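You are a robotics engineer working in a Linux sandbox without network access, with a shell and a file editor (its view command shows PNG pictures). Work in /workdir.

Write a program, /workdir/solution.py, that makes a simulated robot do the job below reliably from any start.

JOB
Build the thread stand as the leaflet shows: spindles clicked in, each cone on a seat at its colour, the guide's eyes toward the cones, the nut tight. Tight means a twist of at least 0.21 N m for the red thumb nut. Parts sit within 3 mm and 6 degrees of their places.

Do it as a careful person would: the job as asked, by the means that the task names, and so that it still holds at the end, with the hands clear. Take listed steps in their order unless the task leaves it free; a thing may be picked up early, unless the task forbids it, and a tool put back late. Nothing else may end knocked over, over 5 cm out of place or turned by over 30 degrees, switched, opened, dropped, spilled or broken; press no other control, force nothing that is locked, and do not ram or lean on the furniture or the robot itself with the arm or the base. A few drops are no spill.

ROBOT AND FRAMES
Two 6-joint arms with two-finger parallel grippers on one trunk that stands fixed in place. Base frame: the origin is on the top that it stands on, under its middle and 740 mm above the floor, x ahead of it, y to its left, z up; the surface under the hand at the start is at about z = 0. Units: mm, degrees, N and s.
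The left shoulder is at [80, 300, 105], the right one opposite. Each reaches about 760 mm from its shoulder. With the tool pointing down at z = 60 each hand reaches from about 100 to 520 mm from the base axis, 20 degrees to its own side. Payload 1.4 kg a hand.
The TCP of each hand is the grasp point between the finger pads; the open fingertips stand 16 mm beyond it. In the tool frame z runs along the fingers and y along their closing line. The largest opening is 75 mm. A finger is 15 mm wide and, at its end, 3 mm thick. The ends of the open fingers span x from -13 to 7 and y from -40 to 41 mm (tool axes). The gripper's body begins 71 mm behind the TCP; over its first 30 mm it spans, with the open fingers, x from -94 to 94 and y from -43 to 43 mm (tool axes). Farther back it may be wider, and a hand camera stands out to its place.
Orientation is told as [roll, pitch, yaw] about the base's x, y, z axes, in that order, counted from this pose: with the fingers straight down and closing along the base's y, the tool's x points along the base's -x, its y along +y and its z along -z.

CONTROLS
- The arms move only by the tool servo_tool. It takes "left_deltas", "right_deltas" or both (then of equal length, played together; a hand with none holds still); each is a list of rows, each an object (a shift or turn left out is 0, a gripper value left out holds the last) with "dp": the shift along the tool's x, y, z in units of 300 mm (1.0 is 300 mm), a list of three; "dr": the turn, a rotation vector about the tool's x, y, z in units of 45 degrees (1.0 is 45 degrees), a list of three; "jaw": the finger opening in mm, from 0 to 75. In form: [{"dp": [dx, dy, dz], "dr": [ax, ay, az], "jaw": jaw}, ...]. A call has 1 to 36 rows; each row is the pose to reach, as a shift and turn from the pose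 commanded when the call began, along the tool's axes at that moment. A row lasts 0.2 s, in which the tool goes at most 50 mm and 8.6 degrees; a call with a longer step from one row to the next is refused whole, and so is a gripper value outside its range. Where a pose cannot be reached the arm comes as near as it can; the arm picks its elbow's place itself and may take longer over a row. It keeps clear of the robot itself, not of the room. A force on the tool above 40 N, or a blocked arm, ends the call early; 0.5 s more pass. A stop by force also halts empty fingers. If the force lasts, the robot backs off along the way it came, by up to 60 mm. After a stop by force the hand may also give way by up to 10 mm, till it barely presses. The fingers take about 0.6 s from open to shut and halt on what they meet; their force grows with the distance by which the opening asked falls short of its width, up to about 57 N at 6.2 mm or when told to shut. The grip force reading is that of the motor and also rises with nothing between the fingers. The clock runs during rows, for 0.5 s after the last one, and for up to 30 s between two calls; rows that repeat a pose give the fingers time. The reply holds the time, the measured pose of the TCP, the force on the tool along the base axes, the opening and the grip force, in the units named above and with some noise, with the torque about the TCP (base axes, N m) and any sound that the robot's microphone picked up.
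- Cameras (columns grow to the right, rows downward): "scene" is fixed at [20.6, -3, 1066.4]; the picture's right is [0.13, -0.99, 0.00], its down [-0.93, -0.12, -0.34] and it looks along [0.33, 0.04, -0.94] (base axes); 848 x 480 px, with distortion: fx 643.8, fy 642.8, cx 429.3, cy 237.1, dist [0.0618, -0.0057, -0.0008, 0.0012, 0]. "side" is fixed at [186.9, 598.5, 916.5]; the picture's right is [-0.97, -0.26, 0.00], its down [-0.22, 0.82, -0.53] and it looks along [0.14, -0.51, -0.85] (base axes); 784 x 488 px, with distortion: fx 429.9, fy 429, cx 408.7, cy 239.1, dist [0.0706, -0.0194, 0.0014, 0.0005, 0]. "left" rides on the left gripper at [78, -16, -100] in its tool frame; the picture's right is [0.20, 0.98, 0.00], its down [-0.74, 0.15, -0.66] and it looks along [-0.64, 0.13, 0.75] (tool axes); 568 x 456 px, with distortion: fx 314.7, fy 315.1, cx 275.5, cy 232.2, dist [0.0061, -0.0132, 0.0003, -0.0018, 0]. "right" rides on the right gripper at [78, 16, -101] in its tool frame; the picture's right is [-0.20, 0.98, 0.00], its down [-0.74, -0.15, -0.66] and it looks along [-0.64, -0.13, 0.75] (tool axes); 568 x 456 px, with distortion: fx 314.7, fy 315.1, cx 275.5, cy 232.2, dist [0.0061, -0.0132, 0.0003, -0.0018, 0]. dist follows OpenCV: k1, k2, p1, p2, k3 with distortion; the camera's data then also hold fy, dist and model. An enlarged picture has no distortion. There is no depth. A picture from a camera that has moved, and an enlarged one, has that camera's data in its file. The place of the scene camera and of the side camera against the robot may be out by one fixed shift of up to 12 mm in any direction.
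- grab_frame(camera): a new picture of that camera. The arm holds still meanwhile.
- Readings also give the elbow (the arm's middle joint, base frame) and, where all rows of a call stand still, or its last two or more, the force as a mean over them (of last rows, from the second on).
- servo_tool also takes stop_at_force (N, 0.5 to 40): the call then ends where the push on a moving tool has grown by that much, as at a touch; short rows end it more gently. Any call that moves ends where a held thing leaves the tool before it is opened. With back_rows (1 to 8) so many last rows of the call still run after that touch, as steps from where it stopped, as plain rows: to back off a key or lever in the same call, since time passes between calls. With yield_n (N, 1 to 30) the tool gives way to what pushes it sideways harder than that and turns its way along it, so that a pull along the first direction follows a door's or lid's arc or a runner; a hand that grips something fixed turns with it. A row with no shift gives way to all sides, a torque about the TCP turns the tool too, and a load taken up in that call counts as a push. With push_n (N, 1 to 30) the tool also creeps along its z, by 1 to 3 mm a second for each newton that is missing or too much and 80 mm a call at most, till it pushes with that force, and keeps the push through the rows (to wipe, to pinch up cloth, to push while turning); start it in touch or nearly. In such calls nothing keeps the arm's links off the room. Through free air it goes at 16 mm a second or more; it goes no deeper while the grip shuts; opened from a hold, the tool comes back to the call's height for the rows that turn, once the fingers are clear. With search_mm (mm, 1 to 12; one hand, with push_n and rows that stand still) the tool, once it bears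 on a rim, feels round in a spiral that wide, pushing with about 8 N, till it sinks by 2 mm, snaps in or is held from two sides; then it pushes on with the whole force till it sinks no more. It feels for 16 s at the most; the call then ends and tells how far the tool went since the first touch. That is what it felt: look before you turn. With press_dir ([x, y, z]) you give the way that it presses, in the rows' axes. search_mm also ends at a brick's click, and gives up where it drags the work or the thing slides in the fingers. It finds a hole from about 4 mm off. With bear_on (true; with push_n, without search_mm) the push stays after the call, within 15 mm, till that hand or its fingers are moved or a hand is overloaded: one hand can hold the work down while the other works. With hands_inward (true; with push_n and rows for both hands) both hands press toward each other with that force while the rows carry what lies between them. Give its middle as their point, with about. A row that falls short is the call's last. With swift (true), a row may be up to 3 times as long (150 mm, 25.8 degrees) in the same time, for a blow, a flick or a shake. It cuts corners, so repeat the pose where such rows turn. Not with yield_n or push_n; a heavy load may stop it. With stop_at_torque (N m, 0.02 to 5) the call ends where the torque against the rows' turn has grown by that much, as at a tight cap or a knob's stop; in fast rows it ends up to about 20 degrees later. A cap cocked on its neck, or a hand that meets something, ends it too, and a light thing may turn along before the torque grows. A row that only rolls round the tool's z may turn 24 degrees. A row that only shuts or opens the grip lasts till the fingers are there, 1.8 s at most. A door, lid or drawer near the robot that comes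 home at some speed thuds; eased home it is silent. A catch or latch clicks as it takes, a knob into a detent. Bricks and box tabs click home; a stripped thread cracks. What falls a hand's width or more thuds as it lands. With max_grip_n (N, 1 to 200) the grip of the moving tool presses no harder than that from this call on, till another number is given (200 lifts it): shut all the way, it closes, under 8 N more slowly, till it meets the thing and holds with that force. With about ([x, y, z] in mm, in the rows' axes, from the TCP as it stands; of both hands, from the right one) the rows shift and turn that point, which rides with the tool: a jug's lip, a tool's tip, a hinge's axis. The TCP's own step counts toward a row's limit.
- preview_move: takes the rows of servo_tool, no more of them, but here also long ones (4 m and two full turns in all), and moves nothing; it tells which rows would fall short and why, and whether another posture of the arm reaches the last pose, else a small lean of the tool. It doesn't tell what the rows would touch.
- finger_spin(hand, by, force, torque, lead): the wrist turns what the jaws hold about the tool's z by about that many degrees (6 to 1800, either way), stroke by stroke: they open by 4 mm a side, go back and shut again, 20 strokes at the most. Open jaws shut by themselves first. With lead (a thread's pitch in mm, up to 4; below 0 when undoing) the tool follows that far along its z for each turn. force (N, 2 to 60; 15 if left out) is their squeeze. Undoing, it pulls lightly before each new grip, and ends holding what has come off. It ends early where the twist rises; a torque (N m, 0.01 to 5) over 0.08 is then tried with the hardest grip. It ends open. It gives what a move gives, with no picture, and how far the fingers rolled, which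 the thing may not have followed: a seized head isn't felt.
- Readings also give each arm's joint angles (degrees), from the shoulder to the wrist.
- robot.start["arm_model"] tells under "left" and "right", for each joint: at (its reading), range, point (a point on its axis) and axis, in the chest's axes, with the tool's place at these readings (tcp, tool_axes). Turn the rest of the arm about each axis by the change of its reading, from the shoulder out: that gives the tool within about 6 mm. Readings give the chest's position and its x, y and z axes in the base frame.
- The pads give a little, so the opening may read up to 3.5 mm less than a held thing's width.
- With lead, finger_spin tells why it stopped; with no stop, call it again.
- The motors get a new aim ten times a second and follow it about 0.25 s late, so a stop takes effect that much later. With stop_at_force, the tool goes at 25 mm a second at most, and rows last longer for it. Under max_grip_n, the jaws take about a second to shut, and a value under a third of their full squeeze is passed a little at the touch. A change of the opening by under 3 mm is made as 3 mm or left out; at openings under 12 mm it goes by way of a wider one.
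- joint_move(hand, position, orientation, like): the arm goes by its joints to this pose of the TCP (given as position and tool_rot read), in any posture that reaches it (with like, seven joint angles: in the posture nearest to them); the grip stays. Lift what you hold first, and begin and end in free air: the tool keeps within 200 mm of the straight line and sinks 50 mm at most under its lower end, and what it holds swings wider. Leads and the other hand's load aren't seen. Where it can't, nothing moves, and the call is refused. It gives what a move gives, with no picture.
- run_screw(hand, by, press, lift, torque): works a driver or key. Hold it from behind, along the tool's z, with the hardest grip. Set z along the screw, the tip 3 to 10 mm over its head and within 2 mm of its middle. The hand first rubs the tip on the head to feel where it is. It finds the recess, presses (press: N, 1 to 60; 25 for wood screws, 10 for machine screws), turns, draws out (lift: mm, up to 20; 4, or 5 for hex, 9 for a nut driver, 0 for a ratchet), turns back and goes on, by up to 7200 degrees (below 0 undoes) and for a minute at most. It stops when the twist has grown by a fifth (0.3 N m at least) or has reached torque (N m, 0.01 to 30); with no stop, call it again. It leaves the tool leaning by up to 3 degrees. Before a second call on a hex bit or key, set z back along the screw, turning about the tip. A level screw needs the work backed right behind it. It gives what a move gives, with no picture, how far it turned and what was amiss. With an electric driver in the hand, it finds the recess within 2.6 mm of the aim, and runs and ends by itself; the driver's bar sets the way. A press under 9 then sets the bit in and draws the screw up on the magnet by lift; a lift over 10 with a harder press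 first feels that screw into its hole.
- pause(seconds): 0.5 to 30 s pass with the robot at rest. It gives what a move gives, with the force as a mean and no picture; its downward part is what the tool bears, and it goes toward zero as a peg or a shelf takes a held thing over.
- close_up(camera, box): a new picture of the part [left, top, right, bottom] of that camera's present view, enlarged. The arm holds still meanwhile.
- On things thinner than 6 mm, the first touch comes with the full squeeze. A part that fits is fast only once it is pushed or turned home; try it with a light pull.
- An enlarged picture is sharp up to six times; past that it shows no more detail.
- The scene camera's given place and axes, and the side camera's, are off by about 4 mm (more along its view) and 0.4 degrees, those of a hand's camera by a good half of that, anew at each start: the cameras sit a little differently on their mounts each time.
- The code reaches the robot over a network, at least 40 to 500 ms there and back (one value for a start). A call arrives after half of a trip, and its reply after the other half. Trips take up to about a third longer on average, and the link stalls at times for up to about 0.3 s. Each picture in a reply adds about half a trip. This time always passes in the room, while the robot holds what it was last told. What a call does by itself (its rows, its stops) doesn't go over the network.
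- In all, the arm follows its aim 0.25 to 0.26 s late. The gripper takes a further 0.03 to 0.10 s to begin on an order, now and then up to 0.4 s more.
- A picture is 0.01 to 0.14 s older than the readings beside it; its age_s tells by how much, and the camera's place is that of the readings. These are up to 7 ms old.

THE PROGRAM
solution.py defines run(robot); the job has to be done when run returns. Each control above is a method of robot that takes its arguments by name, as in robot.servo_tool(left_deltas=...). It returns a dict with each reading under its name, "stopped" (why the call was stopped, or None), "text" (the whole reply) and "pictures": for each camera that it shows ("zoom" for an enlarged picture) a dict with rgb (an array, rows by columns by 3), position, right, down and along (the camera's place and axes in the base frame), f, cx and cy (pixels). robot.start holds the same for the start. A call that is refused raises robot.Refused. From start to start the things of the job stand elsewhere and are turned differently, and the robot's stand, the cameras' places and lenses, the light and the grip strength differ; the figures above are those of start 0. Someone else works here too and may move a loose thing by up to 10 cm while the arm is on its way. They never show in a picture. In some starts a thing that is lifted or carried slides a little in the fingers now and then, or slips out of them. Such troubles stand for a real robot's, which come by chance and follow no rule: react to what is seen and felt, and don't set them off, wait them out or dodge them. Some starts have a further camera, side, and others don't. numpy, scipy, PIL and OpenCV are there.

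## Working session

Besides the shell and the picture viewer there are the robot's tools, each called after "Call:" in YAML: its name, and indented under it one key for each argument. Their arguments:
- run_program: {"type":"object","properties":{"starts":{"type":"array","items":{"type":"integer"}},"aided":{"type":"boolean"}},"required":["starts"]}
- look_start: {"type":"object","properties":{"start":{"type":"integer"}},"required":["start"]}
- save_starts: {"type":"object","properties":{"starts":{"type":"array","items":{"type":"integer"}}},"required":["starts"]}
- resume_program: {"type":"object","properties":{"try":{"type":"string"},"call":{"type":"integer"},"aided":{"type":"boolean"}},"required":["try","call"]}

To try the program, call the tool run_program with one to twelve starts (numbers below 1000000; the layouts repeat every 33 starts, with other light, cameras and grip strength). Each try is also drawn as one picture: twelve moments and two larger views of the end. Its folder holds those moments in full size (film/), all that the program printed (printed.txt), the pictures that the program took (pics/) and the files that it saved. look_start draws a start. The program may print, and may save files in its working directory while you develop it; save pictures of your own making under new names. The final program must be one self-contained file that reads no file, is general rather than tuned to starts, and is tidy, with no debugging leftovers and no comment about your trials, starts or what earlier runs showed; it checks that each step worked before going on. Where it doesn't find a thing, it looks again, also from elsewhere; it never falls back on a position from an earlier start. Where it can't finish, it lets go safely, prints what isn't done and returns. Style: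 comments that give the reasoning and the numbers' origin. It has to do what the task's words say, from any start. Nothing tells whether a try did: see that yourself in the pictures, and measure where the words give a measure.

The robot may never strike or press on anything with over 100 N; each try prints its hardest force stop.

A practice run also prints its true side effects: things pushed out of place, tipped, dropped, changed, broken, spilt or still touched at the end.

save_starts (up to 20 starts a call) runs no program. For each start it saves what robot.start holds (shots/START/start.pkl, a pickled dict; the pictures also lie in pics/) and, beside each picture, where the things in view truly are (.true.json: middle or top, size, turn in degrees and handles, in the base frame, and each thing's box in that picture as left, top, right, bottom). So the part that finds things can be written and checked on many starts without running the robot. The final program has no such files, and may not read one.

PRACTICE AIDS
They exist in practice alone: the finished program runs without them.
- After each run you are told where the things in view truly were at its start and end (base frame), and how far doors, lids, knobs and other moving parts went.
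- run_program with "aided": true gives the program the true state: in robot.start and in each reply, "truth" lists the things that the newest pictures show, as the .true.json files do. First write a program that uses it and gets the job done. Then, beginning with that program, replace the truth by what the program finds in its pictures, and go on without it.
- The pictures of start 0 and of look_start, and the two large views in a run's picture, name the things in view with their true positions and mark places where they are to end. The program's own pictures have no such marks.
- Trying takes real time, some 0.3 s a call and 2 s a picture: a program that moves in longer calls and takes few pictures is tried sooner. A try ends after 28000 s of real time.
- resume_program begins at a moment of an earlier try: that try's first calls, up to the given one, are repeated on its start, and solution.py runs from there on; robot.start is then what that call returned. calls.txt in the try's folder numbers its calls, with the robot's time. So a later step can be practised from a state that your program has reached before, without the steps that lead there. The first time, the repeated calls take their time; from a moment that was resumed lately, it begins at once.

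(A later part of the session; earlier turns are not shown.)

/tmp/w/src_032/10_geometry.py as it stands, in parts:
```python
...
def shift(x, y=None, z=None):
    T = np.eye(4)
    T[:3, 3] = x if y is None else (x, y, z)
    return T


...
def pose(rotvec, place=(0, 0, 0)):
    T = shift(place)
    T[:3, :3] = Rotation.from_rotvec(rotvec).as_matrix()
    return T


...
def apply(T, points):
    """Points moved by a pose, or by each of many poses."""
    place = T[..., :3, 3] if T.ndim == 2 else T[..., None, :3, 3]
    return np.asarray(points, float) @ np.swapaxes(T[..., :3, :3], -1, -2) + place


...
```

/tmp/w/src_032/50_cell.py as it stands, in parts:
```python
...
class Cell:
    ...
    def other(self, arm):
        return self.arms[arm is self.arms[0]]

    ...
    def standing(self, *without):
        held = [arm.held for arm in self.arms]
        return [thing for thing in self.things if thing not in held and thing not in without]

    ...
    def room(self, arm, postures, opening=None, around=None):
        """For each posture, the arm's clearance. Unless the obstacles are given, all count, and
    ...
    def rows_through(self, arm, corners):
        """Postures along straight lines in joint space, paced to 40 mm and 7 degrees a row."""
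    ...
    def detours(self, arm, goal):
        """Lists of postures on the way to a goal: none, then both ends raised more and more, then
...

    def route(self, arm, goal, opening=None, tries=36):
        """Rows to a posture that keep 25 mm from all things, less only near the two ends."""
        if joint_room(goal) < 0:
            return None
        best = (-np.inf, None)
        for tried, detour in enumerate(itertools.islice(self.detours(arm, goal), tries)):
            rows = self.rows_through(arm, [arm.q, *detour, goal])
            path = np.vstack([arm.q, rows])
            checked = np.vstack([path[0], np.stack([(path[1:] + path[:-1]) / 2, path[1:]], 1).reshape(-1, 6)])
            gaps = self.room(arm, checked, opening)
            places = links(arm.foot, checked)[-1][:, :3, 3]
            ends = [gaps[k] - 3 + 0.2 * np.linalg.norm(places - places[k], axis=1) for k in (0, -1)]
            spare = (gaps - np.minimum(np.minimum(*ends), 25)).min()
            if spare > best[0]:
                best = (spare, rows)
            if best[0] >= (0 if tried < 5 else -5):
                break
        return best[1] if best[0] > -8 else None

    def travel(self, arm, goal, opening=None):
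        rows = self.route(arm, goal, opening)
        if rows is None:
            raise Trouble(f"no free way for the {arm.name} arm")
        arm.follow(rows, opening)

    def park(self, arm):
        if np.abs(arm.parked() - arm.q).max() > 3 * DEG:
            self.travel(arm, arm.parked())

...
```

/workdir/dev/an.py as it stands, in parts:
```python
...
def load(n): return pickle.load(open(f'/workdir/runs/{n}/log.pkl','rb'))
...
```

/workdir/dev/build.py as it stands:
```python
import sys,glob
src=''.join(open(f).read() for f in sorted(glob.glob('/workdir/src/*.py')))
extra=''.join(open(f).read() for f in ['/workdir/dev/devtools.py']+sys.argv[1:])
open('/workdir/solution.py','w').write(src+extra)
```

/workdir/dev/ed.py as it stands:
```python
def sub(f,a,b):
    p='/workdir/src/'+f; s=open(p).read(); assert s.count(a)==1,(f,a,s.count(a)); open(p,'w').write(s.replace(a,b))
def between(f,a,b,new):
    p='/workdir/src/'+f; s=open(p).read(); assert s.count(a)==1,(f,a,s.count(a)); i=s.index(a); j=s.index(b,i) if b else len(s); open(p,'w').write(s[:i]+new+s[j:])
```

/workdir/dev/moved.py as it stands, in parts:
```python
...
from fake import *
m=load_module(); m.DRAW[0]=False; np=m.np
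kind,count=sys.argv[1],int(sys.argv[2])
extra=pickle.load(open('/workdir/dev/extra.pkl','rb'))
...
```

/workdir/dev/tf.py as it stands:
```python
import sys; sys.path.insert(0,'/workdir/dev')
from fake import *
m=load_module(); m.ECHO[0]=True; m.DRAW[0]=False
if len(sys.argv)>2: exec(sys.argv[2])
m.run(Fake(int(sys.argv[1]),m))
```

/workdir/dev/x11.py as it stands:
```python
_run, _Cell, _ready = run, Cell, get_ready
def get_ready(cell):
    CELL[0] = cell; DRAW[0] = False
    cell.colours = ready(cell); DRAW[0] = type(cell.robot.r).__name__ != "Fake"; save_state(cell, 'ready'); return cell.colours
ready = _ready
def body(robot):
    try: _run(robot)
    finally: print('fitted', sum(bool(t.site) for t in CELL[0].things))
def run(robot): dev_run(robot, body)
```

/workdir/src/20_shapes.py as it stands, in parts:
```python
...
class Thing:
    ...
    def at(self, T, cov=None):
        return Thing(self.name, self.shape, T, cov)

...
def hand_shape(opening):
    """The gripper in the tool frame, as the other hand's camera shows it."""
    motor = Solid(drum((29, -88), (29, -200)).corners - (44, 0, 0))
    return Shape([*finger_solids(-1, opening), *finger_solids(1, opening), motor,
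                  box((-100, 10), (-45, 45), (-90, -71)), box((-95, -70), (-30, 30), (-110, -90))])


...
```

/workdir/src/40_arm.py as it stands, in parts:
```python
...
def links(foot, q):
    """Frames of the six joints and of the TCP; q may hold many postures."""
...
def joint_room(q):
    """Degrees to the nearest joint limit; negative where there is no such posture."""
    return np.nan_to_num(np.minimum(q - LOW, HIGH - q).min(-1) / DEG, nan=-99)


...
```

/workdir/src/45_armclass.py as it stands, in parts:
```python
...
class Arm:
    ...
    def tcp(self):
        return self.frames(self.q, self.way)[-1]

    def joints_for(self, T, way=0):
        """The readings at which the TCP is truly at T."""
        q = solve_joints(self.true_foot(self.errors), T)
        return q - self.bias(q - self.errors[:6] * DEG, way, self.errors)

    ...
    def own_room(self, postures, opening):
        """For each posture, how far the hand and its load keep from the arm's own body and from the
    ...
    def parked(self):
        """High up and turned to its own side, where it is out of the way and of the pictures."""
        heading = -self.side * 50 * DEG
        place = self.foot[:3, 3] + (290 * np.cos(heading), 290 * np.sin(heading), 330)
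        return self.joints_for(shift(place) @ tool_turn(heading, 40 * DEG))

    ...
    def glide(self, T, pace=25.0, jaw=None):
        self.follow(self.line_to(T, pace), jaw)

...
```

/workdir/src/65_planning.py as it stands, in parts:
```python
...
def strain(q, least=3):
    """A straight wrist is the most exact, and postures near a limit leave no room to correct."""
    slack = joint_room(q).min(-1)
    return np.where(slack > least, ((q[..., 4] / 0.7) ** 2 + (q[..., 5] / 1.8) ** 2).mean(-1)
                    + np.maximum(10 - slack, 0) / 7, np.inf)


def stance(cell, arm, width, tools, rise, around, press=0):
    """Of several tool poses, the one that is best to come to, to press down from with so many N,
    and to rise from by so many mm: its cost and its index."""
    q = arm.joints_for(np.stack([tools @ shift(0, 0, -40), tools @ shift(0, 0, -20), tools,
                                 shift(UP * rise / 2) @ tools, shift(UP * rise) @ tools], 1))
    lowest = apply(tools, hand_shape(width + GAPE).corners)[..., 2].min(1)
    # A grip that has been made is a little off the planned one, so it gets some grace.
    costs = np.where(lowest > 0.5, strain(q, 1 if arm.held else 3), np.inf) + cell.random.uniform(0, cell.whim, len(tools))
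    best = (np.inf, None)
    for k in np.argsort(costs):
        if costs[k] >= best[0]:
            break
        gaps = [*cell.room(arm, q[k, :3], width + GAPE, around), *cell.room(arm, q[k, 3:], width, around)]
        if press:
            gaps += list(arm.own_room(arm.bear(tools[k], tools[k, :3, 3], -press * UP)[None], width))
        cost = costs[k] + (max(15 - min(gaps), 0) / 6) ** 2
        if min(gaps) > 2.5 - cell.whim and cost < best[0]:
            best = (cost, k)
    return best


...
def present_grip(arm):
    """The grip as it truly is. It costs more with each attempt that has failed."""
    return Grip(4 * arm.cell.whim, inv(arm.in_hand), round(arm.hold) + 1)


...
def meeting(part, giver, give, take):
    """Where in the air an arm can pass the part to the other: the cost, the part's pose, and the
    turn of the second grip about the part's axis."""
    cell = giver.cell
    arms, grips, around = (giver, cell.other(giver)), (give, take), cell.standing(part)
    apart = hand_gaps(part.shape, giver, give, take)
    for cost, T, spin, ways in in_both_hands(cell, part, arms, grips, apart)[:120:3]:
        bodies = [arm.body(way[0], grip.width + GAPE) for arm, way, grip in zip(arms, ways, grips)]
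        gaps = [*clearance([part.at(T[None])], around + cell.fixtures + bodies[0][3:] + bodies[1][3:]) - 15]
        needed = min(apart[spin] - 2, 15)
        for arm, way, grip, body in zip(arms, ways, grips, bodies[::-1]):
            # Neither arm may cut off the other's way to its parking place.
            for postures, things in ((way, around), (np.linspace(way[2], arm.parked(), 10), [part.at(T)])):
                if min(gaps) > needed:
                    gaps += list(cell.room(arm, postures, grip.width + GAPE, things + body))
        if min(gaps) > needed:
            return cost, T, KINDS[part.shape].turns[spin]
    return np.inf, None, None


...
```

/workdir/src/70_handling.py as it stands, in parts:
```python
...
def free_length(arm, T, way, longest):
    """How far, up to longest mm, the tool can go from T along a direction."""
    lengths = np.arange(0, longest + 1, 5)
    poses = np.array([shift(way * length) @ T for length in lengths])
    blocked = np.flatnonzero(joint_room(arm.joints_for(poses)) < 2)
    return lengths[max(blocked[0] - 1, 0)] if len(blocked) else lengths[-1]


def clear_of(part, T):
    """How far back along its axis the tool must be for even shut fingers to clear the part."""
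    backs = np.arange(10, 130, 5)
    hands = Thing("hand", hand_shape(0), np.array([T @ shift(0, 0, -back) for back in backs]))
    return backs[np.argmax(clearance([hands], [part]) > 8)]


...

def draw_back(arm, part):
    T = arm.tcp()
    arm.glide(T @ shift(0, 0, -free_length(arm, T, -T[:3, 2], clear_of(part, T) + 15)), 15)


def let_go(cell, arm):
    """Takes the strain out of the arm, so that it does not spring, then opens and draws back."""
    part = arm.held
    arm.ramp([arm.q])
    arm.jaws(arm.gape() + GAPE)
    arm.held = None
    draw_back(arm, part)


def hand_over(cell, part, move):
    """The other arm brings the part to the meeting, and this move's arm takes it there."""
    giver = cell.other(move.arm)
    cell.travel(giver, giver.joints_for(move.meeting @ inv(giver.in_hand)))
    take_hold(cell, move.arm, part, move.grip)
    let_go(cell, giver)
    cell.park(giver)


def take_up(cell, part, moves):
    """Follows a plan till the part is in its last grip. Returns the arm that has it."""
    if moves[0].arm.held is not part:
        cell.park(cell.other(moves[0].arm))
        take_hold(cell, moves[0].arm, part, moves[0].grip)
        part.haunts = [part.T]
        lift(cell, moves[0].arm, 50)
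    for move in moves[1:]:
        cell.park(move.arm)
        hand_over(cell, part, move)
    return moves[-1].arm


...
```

```bash
cd /tmp/w; for n in 6 26; do awk '/PLAN mast/{c++} c>=1' d$n/dry.txt | grep -A8 "PLAN relay bar" | cut -c1-200 | head -8; done; cat > /tmp/w/dbg.py <<'E'
exec(open("/workdir/dev/fakepatch.py").read())
_b=m.best_spin
def best_spin(cell,arm,goal,rise):
    try: return _b(cell,arm,goal,rise)
    except m.Trouble:
        np=m.np; g=m.present_grip(arm); tools=(m.shift(3*m.UP)@goal@g.pose)[None]; rise-=3; width=g.width
        q = arm.joints_for(np.stack([tools @ m.shift(0, 0, -40), tools @ m.shift(0, 0, -20), tools, m.shift(m.UP * rise / 2) @ tools, m.shift(m.UP * rise) @ tools], 1))
        print('DBG lowest',m.apply(tools, m.hand_shape(width + m.GAPE).corners)[..., 2].min(1),'q',(q[0]/m.DEG).round(),'room',cell.room(arm,q[0],width+m.GAPE,cell.standing()),'own',arm.own_room(q[0],width+m.GAPE), goal.round(1), g.pose.round(2))
        raise SystemExit
m.best_spin=best_spin
E
for n in 6 26; do (cd d$n; OMP_NUM_THREADS=1 python3 /workdir/dev/tf.py $n "exec(open('/tmp/w/dbg.py').read())" 2>&1 | grep -A12 DBG ) & done; wait
```

```text
[527] PLAN relay bar 9.67 4.44 ['left'] [180.  60.]
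[541] at grip rot[-0.17  0.53  0.05] mm[-1.58 -2.04 -4.53]
[542] shut 20.00 0.1 rot[-0.17  0.53  0.05] mm[-1.58 -2.04 -4.53]
[543] lifted 20.00 [-0.2 -0.7 -0.5]
Trouble: the left hand cannot bring the bar there.
[543] TROUBLE the left hand cannot bring the bar there t
    install(cell, fetch(cell, part, site), site)
                  ~~~~~^^^^^^^^^^^^^^^^^^
[545] PLAN relay bar 10.33 5.49 ['left'] [360. 180.]
[559] at grip rot[-0.19  0.52  0.06] mm[-1.53 -2.13 -4.68]
[560] shut 20.00 0.0 rot[-0.19  0.52  0.06] mm[-1.53 -2.13 -4.68]
[561] lifted 20.00 [-0.4  0.2 -0.2]
Trouble: the left hand cannot bring the bar there.
[561] TROUBLE the left hand cannot bring the bar there t
    install(cell, fetch(cell, part, site), site)
                  ~~~~~^^^^^^^^^^^^^^^^^^
DBG lowest [0.24] q [[-62.  -4. 123.  51.   5.  27.]
 [-63.  -2. 125.  47.   5.  27.]
 [-63.   1. 128.  42.   5.  27.]
 [-63.  -1. 126.  44.   5.  27.]
 [-63.  -1. 124.  47.   5.  27.]] room [35.   29.89 10.2  21.2  32.2 ] own [45.   45.   44.43 45.   45.  ] [[ -0.   1.   0. 180.]
 [ -1.  -0.   0.  60.]
 [  0.   0.   1.   0.]
 [  0.   0.   0.   1.]] [[ -0.98  -0.     0.18 -19.52]
 [  0.     1.     0.     0.  ]
 [ -0.18  -0.    -0.98  13.15]
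 [  0.     0.     0.     1.  ]]
DBG lowest [0.24] q [[ -69.   17.   98.   73.   -4. -159.]
 [ -69.   18.  102.   68.   -4. -159.]
 [ -69.   19.  106.   64.   -4. -159.]
 [ -69.   18.  104.   66.   -4. -159.]
 [ -69.   17.  103.   69.   -4. -159.]] room [35.   29.89 10.2  21.2  32.21] own [45. 45. 45. 45. 45.] [[  0.  -1.   0. 180.]
 [  1.   0.   0.   0.]
 [  0.   0.   1.   0.]
 [  0.   0.   0.   1.]] [[ -0.98  -0.     0.18 -19.52]
 [  0.     1.     0.     0.  ]
 [ -0.18  -0.    -0.98  13.15]
 [  0.     0.     0.     1.  ]]
fitted 16
calls 543 clock 857 real 79 cpu 74
DBG lowest [0.09] q [[-18.  14. 103.  58.  -9. -62.]
 [-17.  15. 106.  53.  -9. -62.]
 [-16.  17. 108.  49.  -9. -61.]
 [-16.  16. 107.  51.  -9. -61.]
 [-16.  15. 105.  54.  -9. -61.]] room [35.   29.73 10.05 21.05 32.05] own [49. 49. 49. 49. 49.] [[ -0.7   0.7   0.  360. ]
 [ -0.7  -0.7   0.  180. ]
 [  0.    0.    1.    0. ]
 [  0.    0.    0.    1. ]] [[  0.98  -0.    -0.18 -20.8 ]
 [ -0.    -1.     0.     0.  ]
 [ -0.18   0.    -0.98  13.01]
 [  0.     0.     0.     1.  ]]
DBG lowest [0.09] q [[-37.  10. 107.  70.   6. 144.]
 [-37.  11. 111.  65.   6. 143.]
 [-37.  12. 115.  61.   6. 143.]
 [-37.  11. 113.  63.   6. 143.]
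 [-37.  10. 111.  66.   6. 143.]] room [35.   29.73 10.05 21.05 32.05] own [49. 49. 49. 49. 49.] [[  1.   0.   0. 330.]
 [  0.   1.   0. 120.]
 [  0.   0.   1.   0.]
 [  0.   0.   0.   1.]] [[  0.98  -0.    -0.18 -20.8 ]
 [ -0.    -1.     0.     0.  ]
 [ -0.18   0.    -0.98  13.01]
 [  0.     0.     0.     1.  ]]
fitted 16
calls 561 clock 899 real 95 cpu 89
```

```bash
cd /workdir; python3 - <<'E'
import sys; sys.path.insert(0,'dev')
from ed import *
sub('65_planning.py','''    costs = np.where(lowest > 0.5, strain(q, 1 if arm.held else 3), np.inf) + cell.random.uniform(0, cell.whim, len(tools))
''','''    grace = 2 * bool(arm.held)
    costs = np.where(lowest > 0.5 - grace, strain(q, 3 - grace), np.inf) + cell.random.uniform(0, cell.whim, len(tools))
''')
sub('65_planning.py','''            for postures, things in ((way, around), (np.linspace(way[2], arm.parked(), 10), [part.at(T)])):''',
'''            home = way[2] + np.outer(np.linspace(0, 1, 14) ** 2, arm.parked() - way[2])
            for postures, things in ((way, around), (home, [part.at(T)])):''')
sub('70_handling.py','''def draw_back(arm, part):
    T = arm.tcp()
    arm.glide(T @ shift(0, 0, -free_length(arm, T, -T[:3, 2], clear_of(part, T) + 15)), 15)


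def let_go(cell, arm):''','''def draw_back(arm, part, least=0):
    T = arm.tcp()
    arm.glide(T @ shift(0, 0, -free_length(arm, T, -T[:3, 2], max(clear_of(part, T) + 15, least))), 15)


def let_go(arm, back=0):''')
sub('70_handling.py','''    arm.held = None
    draw_back(arm, part)''','''    arm.held = None
    draw_back(arm, part, back)''')
sub('70_handling.py','''    let_go(cell, giver)
''','''    let_go(giver, 80)
''')
sub('70_handling.py','''    if moves[0].arm.held is not part:
        cell.park(cell.other(moves[0].arm))
''','''    cell.park(cell.other(moves[0].arm))
    if moves[0].arm.held is not part:
''')
sub('70_handling.py','''        cell.park(move.arm)
        hand_over''','''        hand_over''')
between('50_cell.py','    def route(self','    def travel','''    def route(self, arm, goal, opening=None, tries=36, least=17):
        """Rows to a posture that keep 25 mm from all things, less only near the two ends. Failing
        that, the widest way will do down to so many mm, and a narrow one is taken at half speed."""
        if joint_room(goal) < 0:
            return None
        best = (-np.inf, None)
        for tried, detour in enumerate(itertools.islice(self.detours(arm, goal), tries)):
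            rows = self.rows_through(arm, [arm.q, *detour, goal])
            path = np.vstack([arm.q, rows])
            checked = np.vstack([path[0], np.stack([(path[1:] + path[:-1]) / 2, path[1:]], 1).reshape(-1, 6)])
            gaps = self.room(arm, checked, opening)
            places = links(arm.foot, checked)[-1][:, :3, 3]
            ends = [gaps[k] - 3 + 0.2 * np.linalg.norm(places - places[k], axis=1) for k in (0, -1)]
            width = 25 + (gaps - np.minimum(np.minimum(*ends), 25)).min()
            if width > best[0]:
                best = (width, rows if width > 17 else checked[1:])
            if best[0] >= (25 if tried < 5 else 20):
                break
        return best[1] if best[0] > least else None

''')
sub('50_cell.py','rows = self.route(arm, goal, opening)','rows = self.route(arm, goal, opening, least=12 - 2 * self.whim)')
E
sed -i 's/let_go(cell, arm)/let_go(arm)/' src/*.py; grep -n "let_go" src/*.py dev/x1[1-6].py dev/fakepatch.py; dev/dryall.sh 17 4 19 6 | cut -c1-620 | sed 's/np.float64//g; s/turn bar[^|]*|//; s/^\([0-9]*\):.*|mast/\1: mast/'
```

```text
src/70_handling.py:113:def let_go(arm, back=0):
src/70_handling.py:127:    let_go(giver, 80)
src/80_fitting.py:142:    let_go(arm)
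src/80_fitting.py:161:    let_go(arm)
src/85_nut.py:159:            let_go(arm)
17: mast 1.6 r40|relay bar 9.8 inf  None|bar 9.8 l15, r90|nut 5.7 r26|strokes r 57.5 147.5| fitted 18 calls 685 clock 1127 real 72 cpu 69 
4: mast 1.0 r30|relay bar 11.1 7.7 'left' 180.  60.|bar 3.8 r41|nut 3.2 r32|strokes r 80.0 170.0| fitted 18 calls 676 clock 1091 real 119 cpu 109 
19: mast 0.8 r30|relay bar 10.2 5.8 'left' 390. 270.|bar 2.1 l35|nut 4.5 r38|strokes r 62.5 152.5| fitted 18 calls 688 clock 1092 real 106 cpu 99 
6: mast 1.1 r30|relay bar 9.6 4.4 'left' 180.  60.|bar 3.1 r41|nut 3.1 r26|strokes r 82.5 172.5| fitted 18 calls 686 clock 1082 real 105 cpu 101 
```

```bash
cd /workdir; cp solution.py /tmp/w/sol_moved.py; sed -i "s#m=load_module()#m=load_module('/tmp/w/sol_moved.py')#" dev/moved.py; L="0 1 2 3 4 6 7 8 9 10 11 12 13 14 15 16 17 18 19 20 21 22 23 24 25 26 27 28 29 30 31 32"; python3 -c "
import pickle; e=pickle.load(open('dev/extra.pkl','rb')); print(len(e), list(e.items())[:3])"; (OMP_NUM_THREADS=1 timeout 560 python3 dev/moved.py nut 5 $L > /tmp/w/mv_nut.txt 2>&1 &); OMP_NUM_THREADS=1 timeout 560 python3 dev/moved.py seats 6 $L > /tmp/w/mv_seats.txt 2>&1; cat /tmp/w/mv_nut.txt /tmp/w/mv_seats.txt
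```

```text
32 [(0, {'leaflet': (np.float64(565.5091182951489), np.float64(81.04959779606808), np.float64(-94.71468313296043)), 'nut': (np.float64(458.1932318959426), np.float64(-41.93022535589927), 0)}), (1, {'leaflet': (np.float64(635.622565980904), np.float64(-210.49748467196403), np.float64(-66.15189809763707)), 'nut': (np.float64(448.92218677225776), np.float64(42.21225478947063), 0)}), (2, {'leaflet': (np.float64(608.2669210680133), np.float64(-136.52587671004), np.float64(-90.98254564313478)), 'nut': (np.float64(508.65620899762524), np.float64(-218.15490295139784), 0)})]
0 nut [(458, -42)] . 10w1 9w1 5 NONE(440,15)
1 nut [(449, 42)] 4 2 2 2 2
2 nut [(509, -218)] 2 2 2 2 4
3 nut [(510, -235)] 3 3 3 3 3
4 nut [(510, -217)] 3 3 6 2 2
6 nut [(476, -250)] 6 4 7 3 4
7 nut [(494, -256)] 8 7 5 9 8
8 nut [(544, -286)] 2 8 6 3 3
9 nut [(479, -346)] 2 3 5 2 2
10 nut [(458, -39)] 3 2 2 2 4
11 nut [(505, -287)] 4 4 4 4 4
12 nut [(503, -437)] 4 4 4 4 .
13 nut [(542, -123)] 2 . 3 2 2
14 nut [(504, -260)] 7 7 NONE(461,-313) 6 7
15 nut [(480, -169)] NONE(449,-250) NONE(461,-141) 4 7 NONE(488,-102)
16 nut [(490, -155)] 6 2 2 2 2
17 nut [(554, -290)] 5 7 5 7 6
18 nut [(511, -131)] 1 1 1 1 2
0 seats  2 4 2 2 2 2
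1 seats  2 2 2 3 2 2
2 seats  5 2 3 2 2 2
3 seats  3 2 2 2 2 2
4 seats  2 2 2 4 2 2
6 seats  2 2 2 2 3 2
7 seats  2 2 2 2 3 4
8 seats  2 2 2 2 2 2
9 seats  2 2 2 2 2 2
10 seats  5 3 2 2 2 2
11 seats  2 2 2 2 2 2
12 seats  2 2 2 2 2 2
13 seats  . 2 2 2 2 2
14 seats  2 2 2 2 2 2
15 seats  2 2 2 6 2 2
16 seats  2 2 4 3 2 2
17 seats  2 2 2 6 2 .
18 seats  2 2 2 3 2 2
19 seats  2 2 2 2 2 2
20 seats  2 2 2 2 2 3
21 seats  2 2 2 2 2 3
22 seats  2 2 2 2 2 2
23 seats  2 6 2 2 7 2
24 seats  2 2 2 2 2 2
25 seats  3 2 2 2 2 2
26 seats  2 2 2 3 2 2
27 seats  3 2 2 3 2 2
28 seats  2 2 2 2 2 2
29 seats  2 2 2 5 2 2
30 seats  4 2 2 2 2 6
31 seats  3 2 2 2 2 3
32 seats  2 2 2 3 4 2
```

```bash
cd /workdir; L="0 1 2 3 4 6 7 8 9 10 11 12 13 14 15 16 17 18 19 20 21 22 23 24 25 26 27 28 29 30 31 32"; (OMP_NUM_THREADS=1 timeout 560 python3 dev/moved.py bar 2 $L > /tmp/w/mv_bar.txt 2>&1 &); OMP_NUM_THREADS=1 timeout 560 python3 dev/moved.py cones 6 $L > /tmp/w/mv_cones.txt 2>&1; sleep 1; while pgrep -f moved.py >/dev/null; do sleep 3; done; cat /tmp/w/mv_bar.txt; cat /tmp/w/mv_cones.txt | tr '\n' ';'
```

```text
0 bar [(500, 250)] 5 5
1 bar [(537, 130)] 2 2
2 bar [(573, 211)] 10 10
3 bar [(405, -201)] 5 6
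4 bar [(520, 23)] 12 16
6 bar [(500, 150)] 9 7
7 bar [(505, -34)] 11 12
8 bar [(395, 324)] 13 12
9 bar [(575, -79)] 10 NONE(603,-67)
10 bar [(498, 429)] 6 4
11 bar [(368, 282)] 10 10
12 bar [(525, -107)] 11 14
13 bar [(500, 150)] 11 11
14 bar [(544, 100)] 11 10
15 bar [(462, 253)] 10 10
16 bar [(492, 183)] 3 4
0 cones  1 0 . 1 0 0;1 cones  0 0 0 0 0 0;2 cones  0 0 0 0 0 0;3 cones  0 3 0 0 2 0;4 cones  1 0 4 0 0 0;6 cones  0 0 2 1 0 0;7 cones  0 0 0 0 0 0;8 cones  1 0 1 0 1 0;9 cones  0 0 0 0 0 0;10 cones  0 0 2 0 0 0;11 cones  1 0 2 2 0 0;12 cones  0 0 0 . 0 0;13 cones  0 0 0 0 0 0;14 cones  0 0 0 0 0 0;15 cones  0 1 0 0 0 0;16 cones  0 0 0 0 0 0;17 cones  1 0 0 1 0 1;18 cones  0 0 0 0 0 0;19 cones  0 0 1 0 0 0;20 cones  0 0 0 . 0 0;21 cones  0 0 0 0 0 0;22 cones  0 0 0 0 1 0;23 cones  0 0 1 1 0 0;24 cones  0 0 0 0 0 0;25 cones  0 0 0 0 0 0;26 cones  0 0 0 0 0 0;27 cones  0 0 0 0 0 0;28 cones  0 0 0 2 0 0;29 cones  1 0 1 0 0 0;30 cones  0 0 0 0 0 0;31 cones  0 2 9 0 0 0;32 cones  1 0 4 2 0 1;
```

```bash
cd /workdir; python3 dev/build.py dev/xlib.py dev/x11.py; cp -r src /tmp/w/src_034
```

```text
(no output)
```

Call:
run_program:
  starts: [113,75,45,50,54,55]

```text
start 113: the program ran to its end; ended at 1687 s after 798 calls; force stops 0; side effects: none; picture: runs/034_start113/film.png
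truly, at the start (base frame, mm): thread stand base middle [365.0, -210.0, 20.0], turned -91.0 degrees; grey cone seat middle [161.0, -293.0, 17.0], turned -169.0 degrees; teal thread cone middle [375.0, 312.0, 50.0], turned -56.0 degrees; grey cone seat middle [140.0, -459.0, 17.0], turned 118.0 degrees; pink thread cone middle [399.0, 99.0, 50.0], turned -62.0 degrees; grey cone seat middle [230.0, -663.0, 17.0], turned 97.0 degrees; yellow thread cone middle [203.0, -98.0, 50.0], turned -29.0 degrees; grey cone seat middle [233.0, -450.0, 17.0], turned -12.0 degrees; purple thread cone middle [396.0, 189.0, 50.0], turned 160.0 degrees; grey cone seat middle [311.0, -592.0, 17.0], turned 72.0 degrees; black thread cone middle [246.0, 166.0, 50.0], turned -153.0 degrees; square mast middle [485.0, -615.0, 104.0], turned -90.0 degrees; thread guide bar middle [531.0, 99.0, 6.0], turned -87.0 degrees; steel spindle middle [485.0, -405.0, 57.0], turned 90.0 degrees; steel spindle middle [485.0, -447.0, 57.0], turned 90.0 degrees; steel spindle middle [485.0, -489.0, 57.0], turned 90.0 degrees
truly, at the end (base frame, mm): thread stand base middle [365.0, -210.0, 20.0], turned -91.0 degrees; grey cone seat middle [344.0, -66.0, 38.0], turned 19.0 degrees; teal thread cone middle [343.0, -65.0, 75.0], turned -99.0 degrees; grey cone seat middle [343.0, -138.0, 38.0], turned -125.0 degrees; pink thread cone middle [342.0, -139.0, 75.0], turned -62.0 degrees; grey cone seat middle [341.0, -282.0, 38.0], turned 158.0 degrees; yellow thread cone middle [340.0, -210.0, 75.0], turned -77.0 degrees; grey cone seat middle [340.0, -354.0, 38.0], turned 33.0 degrees; purple thread cone middle [340.0, -282.0, 75.0], turned 93.0 degrees; grey cone seat middle [342.0, -210.0, 38.0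], turned 143.0 degrees; black thread cone middle [339.0, -353.0, 75.0], turned 118.0 degrees; square mast middle [405.0, -210.0, 103.0], turned -92.0 degrees; thread guide bar middle [392.0, -210.0, 177.0], turned -92.0 degrees; steel spindle middle [341.0, -354.0, 55.0], turned 90.0 degrees; steel spindle middle [342.0, -282.0, 55.0], turned 105.0 degrees; steel spindle middle [343.0, -210.0, 55.0], turned 119.0 degrees
The thread stand is built.
fitted 18
calls 798 clock 1687 real 2902 cpu 175

start 75: the program ran to its end; ended at 2054 s after 849 calls; force stops 0; side effects: none; picture: runs/034_start75/film.png
truly, at the start (base frame, mm): thread stand base middle [356.0, -167.0, 20.0], turned -99.0 degrees; grey cone seat middle [151.0, -408.0, 17.0], turned 18.0 degrees; teal thread cone middle [139.0, 228.0, 50.0], turned 153.0 degrees; grey cone seat middle [212.0, -533.0, 17.0], turned 152.0 degrees; pink thread cone middle [409.0, 87.0, 50.0], turned 120.0 degrees; grey cone seat middle [210.0, -702.0, 17.0], turned -145.0 degrees; yellow thread cone middle [157.0, -56.0, 50.0], turned 85.0 degrees; grey cone seat middle [347.0, -408.0, 17.0], turned -124.0 degrees; purple thread cone middle [262.0, 69.0, 50.0], turned -160.0 degrees; grey cone seat middle [329.0, -540.0, 17.0], turned 76.0 degrees; black thread cone middle [138.0, 55.0, 50.0], turned -20.0 degrees; square mast middle [485.0, -615.0, 104.0], turned -90.0 degrees; thread guide bar middle [562.0, -79.0, 6.0], turned -92.0 degrees; steel spindle middle [485.0, -405.0, 57.0], turned 90.0 degrees; steel spindle middle [485.0, -447.0, 57.0], turned 90.0 degrees; steel spindle middle [485.0, -489.0, 57.0], turned 90.0 degrees
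truly, at the end (base frame, mm): thread stand base middle [356.0, -167.0, 20.0], turned -99.0 degrees; grey cone seat middle [334.0, -163.0, 38.0], turned 130.0 degrees; teal thread cone middle [355.0, -22.0, 75.0], turned 78.0 degrees; grey cone seat middle [323.0, -235.0, 38.0], turned -125.0 degrees; pink thread cone middle [344.0, -91.0, 75.0], turned 126.0 degrees; grey cone seat middle [356.0, -22.0, 38.0], turned -46.0 degrees; yellow thread cone middle [332.0, -163.0, 75.0], turned 74.0 degrees; grey cone seat middle [345.0, -92.0, 38.0], turned -88.0 degrees; purple thread cone middle [321.0, -235.0, 75.0], turned -177.0 degrees; grey cone seat middle [311.0, -305.0, 38.0], turned 114.0 degrees; black thread cone middle [311.0, -304.0, 75.0], turned -95.0 degrees; square mast middle [396.0, -173.0, 103.0], turned -101.0 degrees; thread guide bar middle [383.0, -170.0, 177.0], turned -101.0 degrees; steel spindle middle [312.0, -306.0, 55.0], turned 111.0 degrees; steel spindle middle [323.0, -235.0, 55.0], turned 111.0 degrees; steel spindle middle [334.0, -164.0, 55.0], turned 126.0 degrees
Trouble: the spindle is not where it was.
Trouble: the spindle is not where it was.
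Trouble: the bar was missed by the fingers.
Trouble: no grip takes the bar to its place.
Trouble: no grip takes the bar to its place.
Trouble: no grip takes the bar to its place.
The thread stand is built.
fitted 18
calls 849 clock 2054 real 3124 cpu 254

start 45: the program ran to its end; ended at 1995 s after 878 calls; force stops 0; side effects: none; picture: runs/034_start45/film.png
truly, at the start (base frame, mm): thread stand base middle [317.0, -219.0, 20.0], turned -90.0 degrees; grey cone seat middle [229.0, -498.0, 17.0], turned -35.0 degrees; teal thread cone middle [217.0, 188.0, 50.0], turned -160.0 degrees; grey cone seat middle [49.0, -434.0, 17.0], turned -41.0 degrees; pink thread cone middle [304.0, 44.0, 50.0], turned 84.0 degrees; grey cone seat middle [167.0, -616.0, 17.0], turned 149.0 degrees; yellow thread cone middle [188.0, -52.0, 50.0], turned 106.0 degrees; grey cone seat middle [368.0, -465.0, 17.0], turned -111.0 degrees; purple thread cone middle [324.0, 160.0, 50.0], turned 119.0 degrees; grey cone seat middle [293.0, -648.0, 17.0], turned -21.0 degrees; black thread cone middle [162.0, 96.0, 50.0], turned 63.0 degrees; square mast middle [435.0, -665.0, 104.0], turned -90.0 degrees; thread guide bar middle [512.0, -107.0, 6.0], turned -92.0 degrees; steel spindle middle [435.0, -455.0, 57.0], turned 90.0 degrees; steel spindle middle [435.0, -497.0, 57.0], turned 90.0 degrees; steel spindle middle [435.0, -539.0, 57.0], turned 90.0 degrees
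truly, at the end (base frame, mm): thread stand base middle [317.0, -219.0, 20.0], turned -90.0 degrees; grey cone seat middle [295.0, -291.0, 38.0], turned -36.0 degrees; teal thread cone middle [296.0, -75.0, 75.0], turned 168.0 degrees; grey cone seat middle [295.0, -76.0, 38.0], turned 163.0 degrees; pink thread cone middle [293.0, -148.0, 75.0], turned 81.0 degrees; grey cone seat middle [294.0, -147.0, 38.0], turned -113.0 degrees; yellow thread cone middle [294.0, -219.0, 75.0], turned 86.0 degrees; grey cone seat middle [295.0, -363.0, 38.0], turned -98.0 degrees; purple thread cone middle [294.0, -291.0, 75.0], turned 50.0 degrees; grey cone seat middle [295.0, -219.0, 38.0], turned 50.0 degrees; black thread cone middle [295.0, -361.0, 75.0], turned -32.0 degrees; square mast middle [357.0, -219.0, 103.0], turned -91.0 degrees; thread guide bar middle [344.0, -218.0, 177.0], turned -91.0 degrees; steel spindle middle [296.0, -363.0, 55.0], turned 90.0 degrees; steel spindle middle [296.0, -291.0, 55.0], turned 105.0 degrees; steel spindle middle [295.0, -219.0, 55.0], turned 120.0 degrees
Trouble: the seat is not where it was.
Trouble: the bar has slipped out of the fingers.
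The thread stand is built.
fitted 18
calls 878 clock 1995 real 3002 cpu 319

start 50: the program ran to its end; ended at 1672 s after 718 calls; force stops 0; side effects: none; picture: runs/034_start50/film.png
truly, at the start (base frame, mm): thread stand base middle [362.0, -212.0, 20.0], turned -90.0 degrees; grey cone seat middle [151.0, -400.0, 17.0], turned 118.0 degrees; teal thread cone middle [248.0, 210.0, 50.0], turned 74.0 degrees; grey cone seat middle [138.0, -523.0, 17.0], turned 128.0 degrees; pink thread cone middle [341.0, 57.0, 50.0], turned 86.0 degrees; grey cone seat middle [126.0, -638.0, 17.0], turned 76.0 degrees; yellow thread cone middle [92.0, -91.0, 50.0], turned -133.0 degrees; grey cone seat middle [319.0, -482.0, 17.0], turned -13.0 degrees; purple thread cone middle [321.0, 190.0, 50.0], turned 96.0 degrees; grey cone seat middle [303.0, -617.0, 17.0], turned 4.0 degrees; black thread cone middle [212.0, -10.0, 50.0], turned -132.0 degrees; square mast middle [485.0, -615.0, 104.0], turned -90.0 degrees; thread guide bar middle [455.0, 142.0, 6.0], turned 89.0 degrees; steel spindle middle [485.0, -405.0, 57.0], turned 90.0 degrees; steel spindle middle [485.0, -447.0, 57.0], turned 90.0 degrees; steel spindle middle [485.0, -489.0, 57.0], turned 90.0 degrees
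truly, at the end (base frame, mm): thread stand base middle [362.0, -212.0, 20.0], turned -90.0 degrees; grey cone seat middle [340.0, -212.0, 38.0], turned 149.0 degrees; teal thread cone middle [339.0, -69.0, 75.0], turned -6.0 degrees; grey cone seat middle [339.0, -141.0, 38.0], turned -127.0 degrees; pink thread cone middle [339.0, -142.0, 75.0], turned 79.0 degrees; grey cone seat middle [339.0, -68.0, 38.0], turned -177.0 degrees; yellow thread cone middle [338.0, -213.0, 75.0], turned -134.0 degrees; grey cone seat middle [341.0, -357.0, 38.0], turned 17.0 degrees; purple thread cone middle [339.0, -285.0, 75.0], turned 20.0 degrees; grey cone seat middle [340.0, -284.0, 38.0], turned 60.0 degrees; black thread cone middle [340.0, -357.0, 75.0], turned 143.0 degrees; square mast middle [402.0, -212.0, 103.0], turned -92.0 degrees; thread guide bar middle [389.0, -211.0, 177.0], turned -91.0 degrees; steel spindle middle [341.0, -356.0, 55.0], turned 90.0 degrees; steel spindle middle [341.0, -284.0, 55.0], turned 105.0 degrees; steel spindle middle [340.0, -212.0, 55.0], turned 120.0 degrees
The thread stand is built.
fitted 18
calls 718 clock 1672 real 2610 cpu 177

start 54: the program ran to its end; ended at 1971 s after 881 calls; force stops 0; side effects: none; picture: runs/034_start54/film.png
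truly, at the start (base frame, mm): thread stand base middle [218.0, -24.0, 20.0], turned -53.0 degrees; grey cone seat middle [169.0, -293.0, 17.0], turned 33.0 degrees; teal thread cone middle [159.0, 367.0, 50.0], turned 58.0 degrees; grey cone seat middle [166.0, -386.0, 17.0], turned 15.0 degrees; pink thread cone middle [322.0, 239.0, 50.0], turned -67.0 degrees; grey cone seat middle [244.0, -552.0, 17.0], turned 179.0 degrees; yellow thread cone middle [213.0, 201.0, 50.0], turned 89.0 degrees; grey cone seat middle [285.0, -273.0, 17.0], turned 86.0 degrees; purple thread cone middle [308.0, 384.0, 50.0], turned -71.0 degrees; grey cone seat middle [369.0, -457.0, 17.0], turned -49.0 degrees; black thread cone middle [176.0, 282.0, 50.0], turned 83.0 degrees; square mast middle [435.0, -465.0, 104.0], turned -90.0 degrees; thread guide bar middle [493.0, 126.0, 9.0], turned -77.0 degrees; steel spindle middle [435.0, -255.0, 57.0], turned 90.0 degrees; steel spindle middle [435.0, -297.0, 57.0], turned 90.0 degrees; steel spindle middle [435.0, -339.0, 57.0], turned 90.0 degrees
truly, at the end (base frame, mm): thread stand base middle [218.0, -24.0, 20.0], turned -53.0 degrees; grey cone seat middle [114.0, 78.0, 38.0], turned 158.0 degrees; teal thread cone middle [113.0, 78.0, 75.0], turned -90.0 degrees; grey cone seat middle [201.0, -37.0, 38.0], turned 158.0 degrees; pink thread cone middle [157.0, 21.0, 75.0], turned -126.0 degrees; grey cone seat middle [157.0, 20.0, 38.0], turned -68.0 degrees; yellow thread cone middle [201.0, -38.0, 75.0], turned 114.0 degrees; grey cone seat middle [244.0, -94.0, 38.0], turned 138.0 degrees; purple thread cone middle [244.0, -92.0, 75.0], turned -154.0 degrees; grey cone seat middle [287.0, -152.0, 38.0], turned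 1.0 degrees; black thread cone middle [287.0, -151.0, 75.0], turned -5.0 degrees; square mast middle [250.0, 1.0, 103.0], turned -54.0 degrees; thread guide bar middle [239.0, -7.0, 177.0], turned -54.0 degrees; steel spindle middle [288.0, -152.0, 55.0], turned 82.0 degrees; steel spindle middle [244.0, -94.0, 55.0], turned 97.0 degrees; steel spindle middle [200.0, -37.0, 55.0], turned 97.0 degrees
Trouble: the spindle has not clicked in.
Trouble: the right arm stopped: out of reach.
Trouble: the seat is not where it was.
Trouble: the black cone is not where it was.
Trouble: the black cone is not where it was.
The thread stand is built.
fitted 18
calls 881 clock 1971 real 2994 cpu 244

start 55: the program ran to its end; ended at 1923 s after 830 calls; force stops 0; side effects: none; picture: runs/034_start55/film.png
truly, at the start (base frame, mm): thread stand base middle [247.0, -226.0, 20.0], turned 72.0 degrees; grey cone seat middle [229.0, -471.0, 17.0], turned -23.0 degrees; teal thread cone middle [160.0, 166.0, 50.0], turned -113.0 degrees; grey cone seat middle [317.0, -481.0, 17.0], turned 101.0 degrees; pink thread cone middle [416.0, 14.0, 50.0], turned 32.0 degrees; grey cone seat middle [168.0, -594.0, 17.0], turned -75.0 degrees; yellow thread cone middle [85.0, -74.0, 50.0], turned 134.0 degrees; grey cone seat middle [421.0, -335.0, 17.0], turned -10.0 degrees; purple thread cone middle [303.0, 54.0, 50.0], turned 95.0 degrees; grey cone seat middle [430.0, -581.0, 17.0], turned 11.0 degrees; black thread cone middle [257.0, 139.0, 50.0], turned 67.0 degrees; square mast middle [485.0, -615.0, 104.0], turned -90.0 degrees; thread guide bar middle [552.0, 78.0, 23.0], turned -83.0 degrees; steel spindle middle [485.0, -405.0, 57.0], turned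 90.0 degrees; steel spindle middle [485.0, -447.0, 57.0], turned 90.0 degrees; steel spindle middle [485.0, -489.0, 57.0], turned 90.0 degrees
truly, at the end (base frame, mm): thread stand base middle [247.0, -226.0, 20.0], turned 72.0 degrees; grey cone seat middle [229.0, -471.0, 17.0], turned -23.0 degrees; teal thread cone middle [160.0, 166.0, 50.0], turned -113.0 degrees; grey cone seat middle [317.0, -481.0, 17.0], turned 101.0 degrees; pink thread cone middle [416.0, 14.0, 50.0], turned 32.0 degrees; grey cone seat middle [168.0, -594.0, 17.0], turned -75.0 degrees; yellow thread cone middle [85.0, -74.0, 50.0], turned 134.0 degrees; grey cone seat middle [421.0, -335.0, 17.0], turned -10.0 degrees; purple thread cone middle [303.0, 54.0, 50.0], turned 95.0 degrees; grey cone seat middle [430.0, -581.0, 17.0], turned 11.0 degrees; black thread cone middle [257.0, 139.0, 50.0], turned 67.0 degrees; square mast middle [485.0, -615.0, 104.0], turned -90.0 degrees; thread guide bar middle [552.0, 78.0, 23.0], turned -83.0 degrees; steel spindle middle [223.0, -370.0, 55.0], turned -19.0 degrees; steel spindle middle [246.0, -301.0, 55.0], turned 94.0 degrees; steel spindle middle [485.0, -489.0, 57.0], turned 90.0 degrees
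Trouble: the spindle is not where it was.
Trouble: the spindle was missed by the fingers.
Trouble: the spindle is not where it was.
Trouble: the spindle is nowhere to be seen.
Trouble: the spindle is nowhere to be seen.
Trouble: the spindle is not where it was.
Trouble: the spindle is not where it was.
Trouble: the spindle is not where it was.
Trouble: the spindle is not where it was.
Trouble: the spindle is nowhere to be seen.
Trouble: the spindle is not where it was.
Giving up, as the spindle is not where it was. Not done: spindles, seats, cones, mast, bar, nut.
fitted 2
calls 830 clock 1923 real 2316 cpu 510
```

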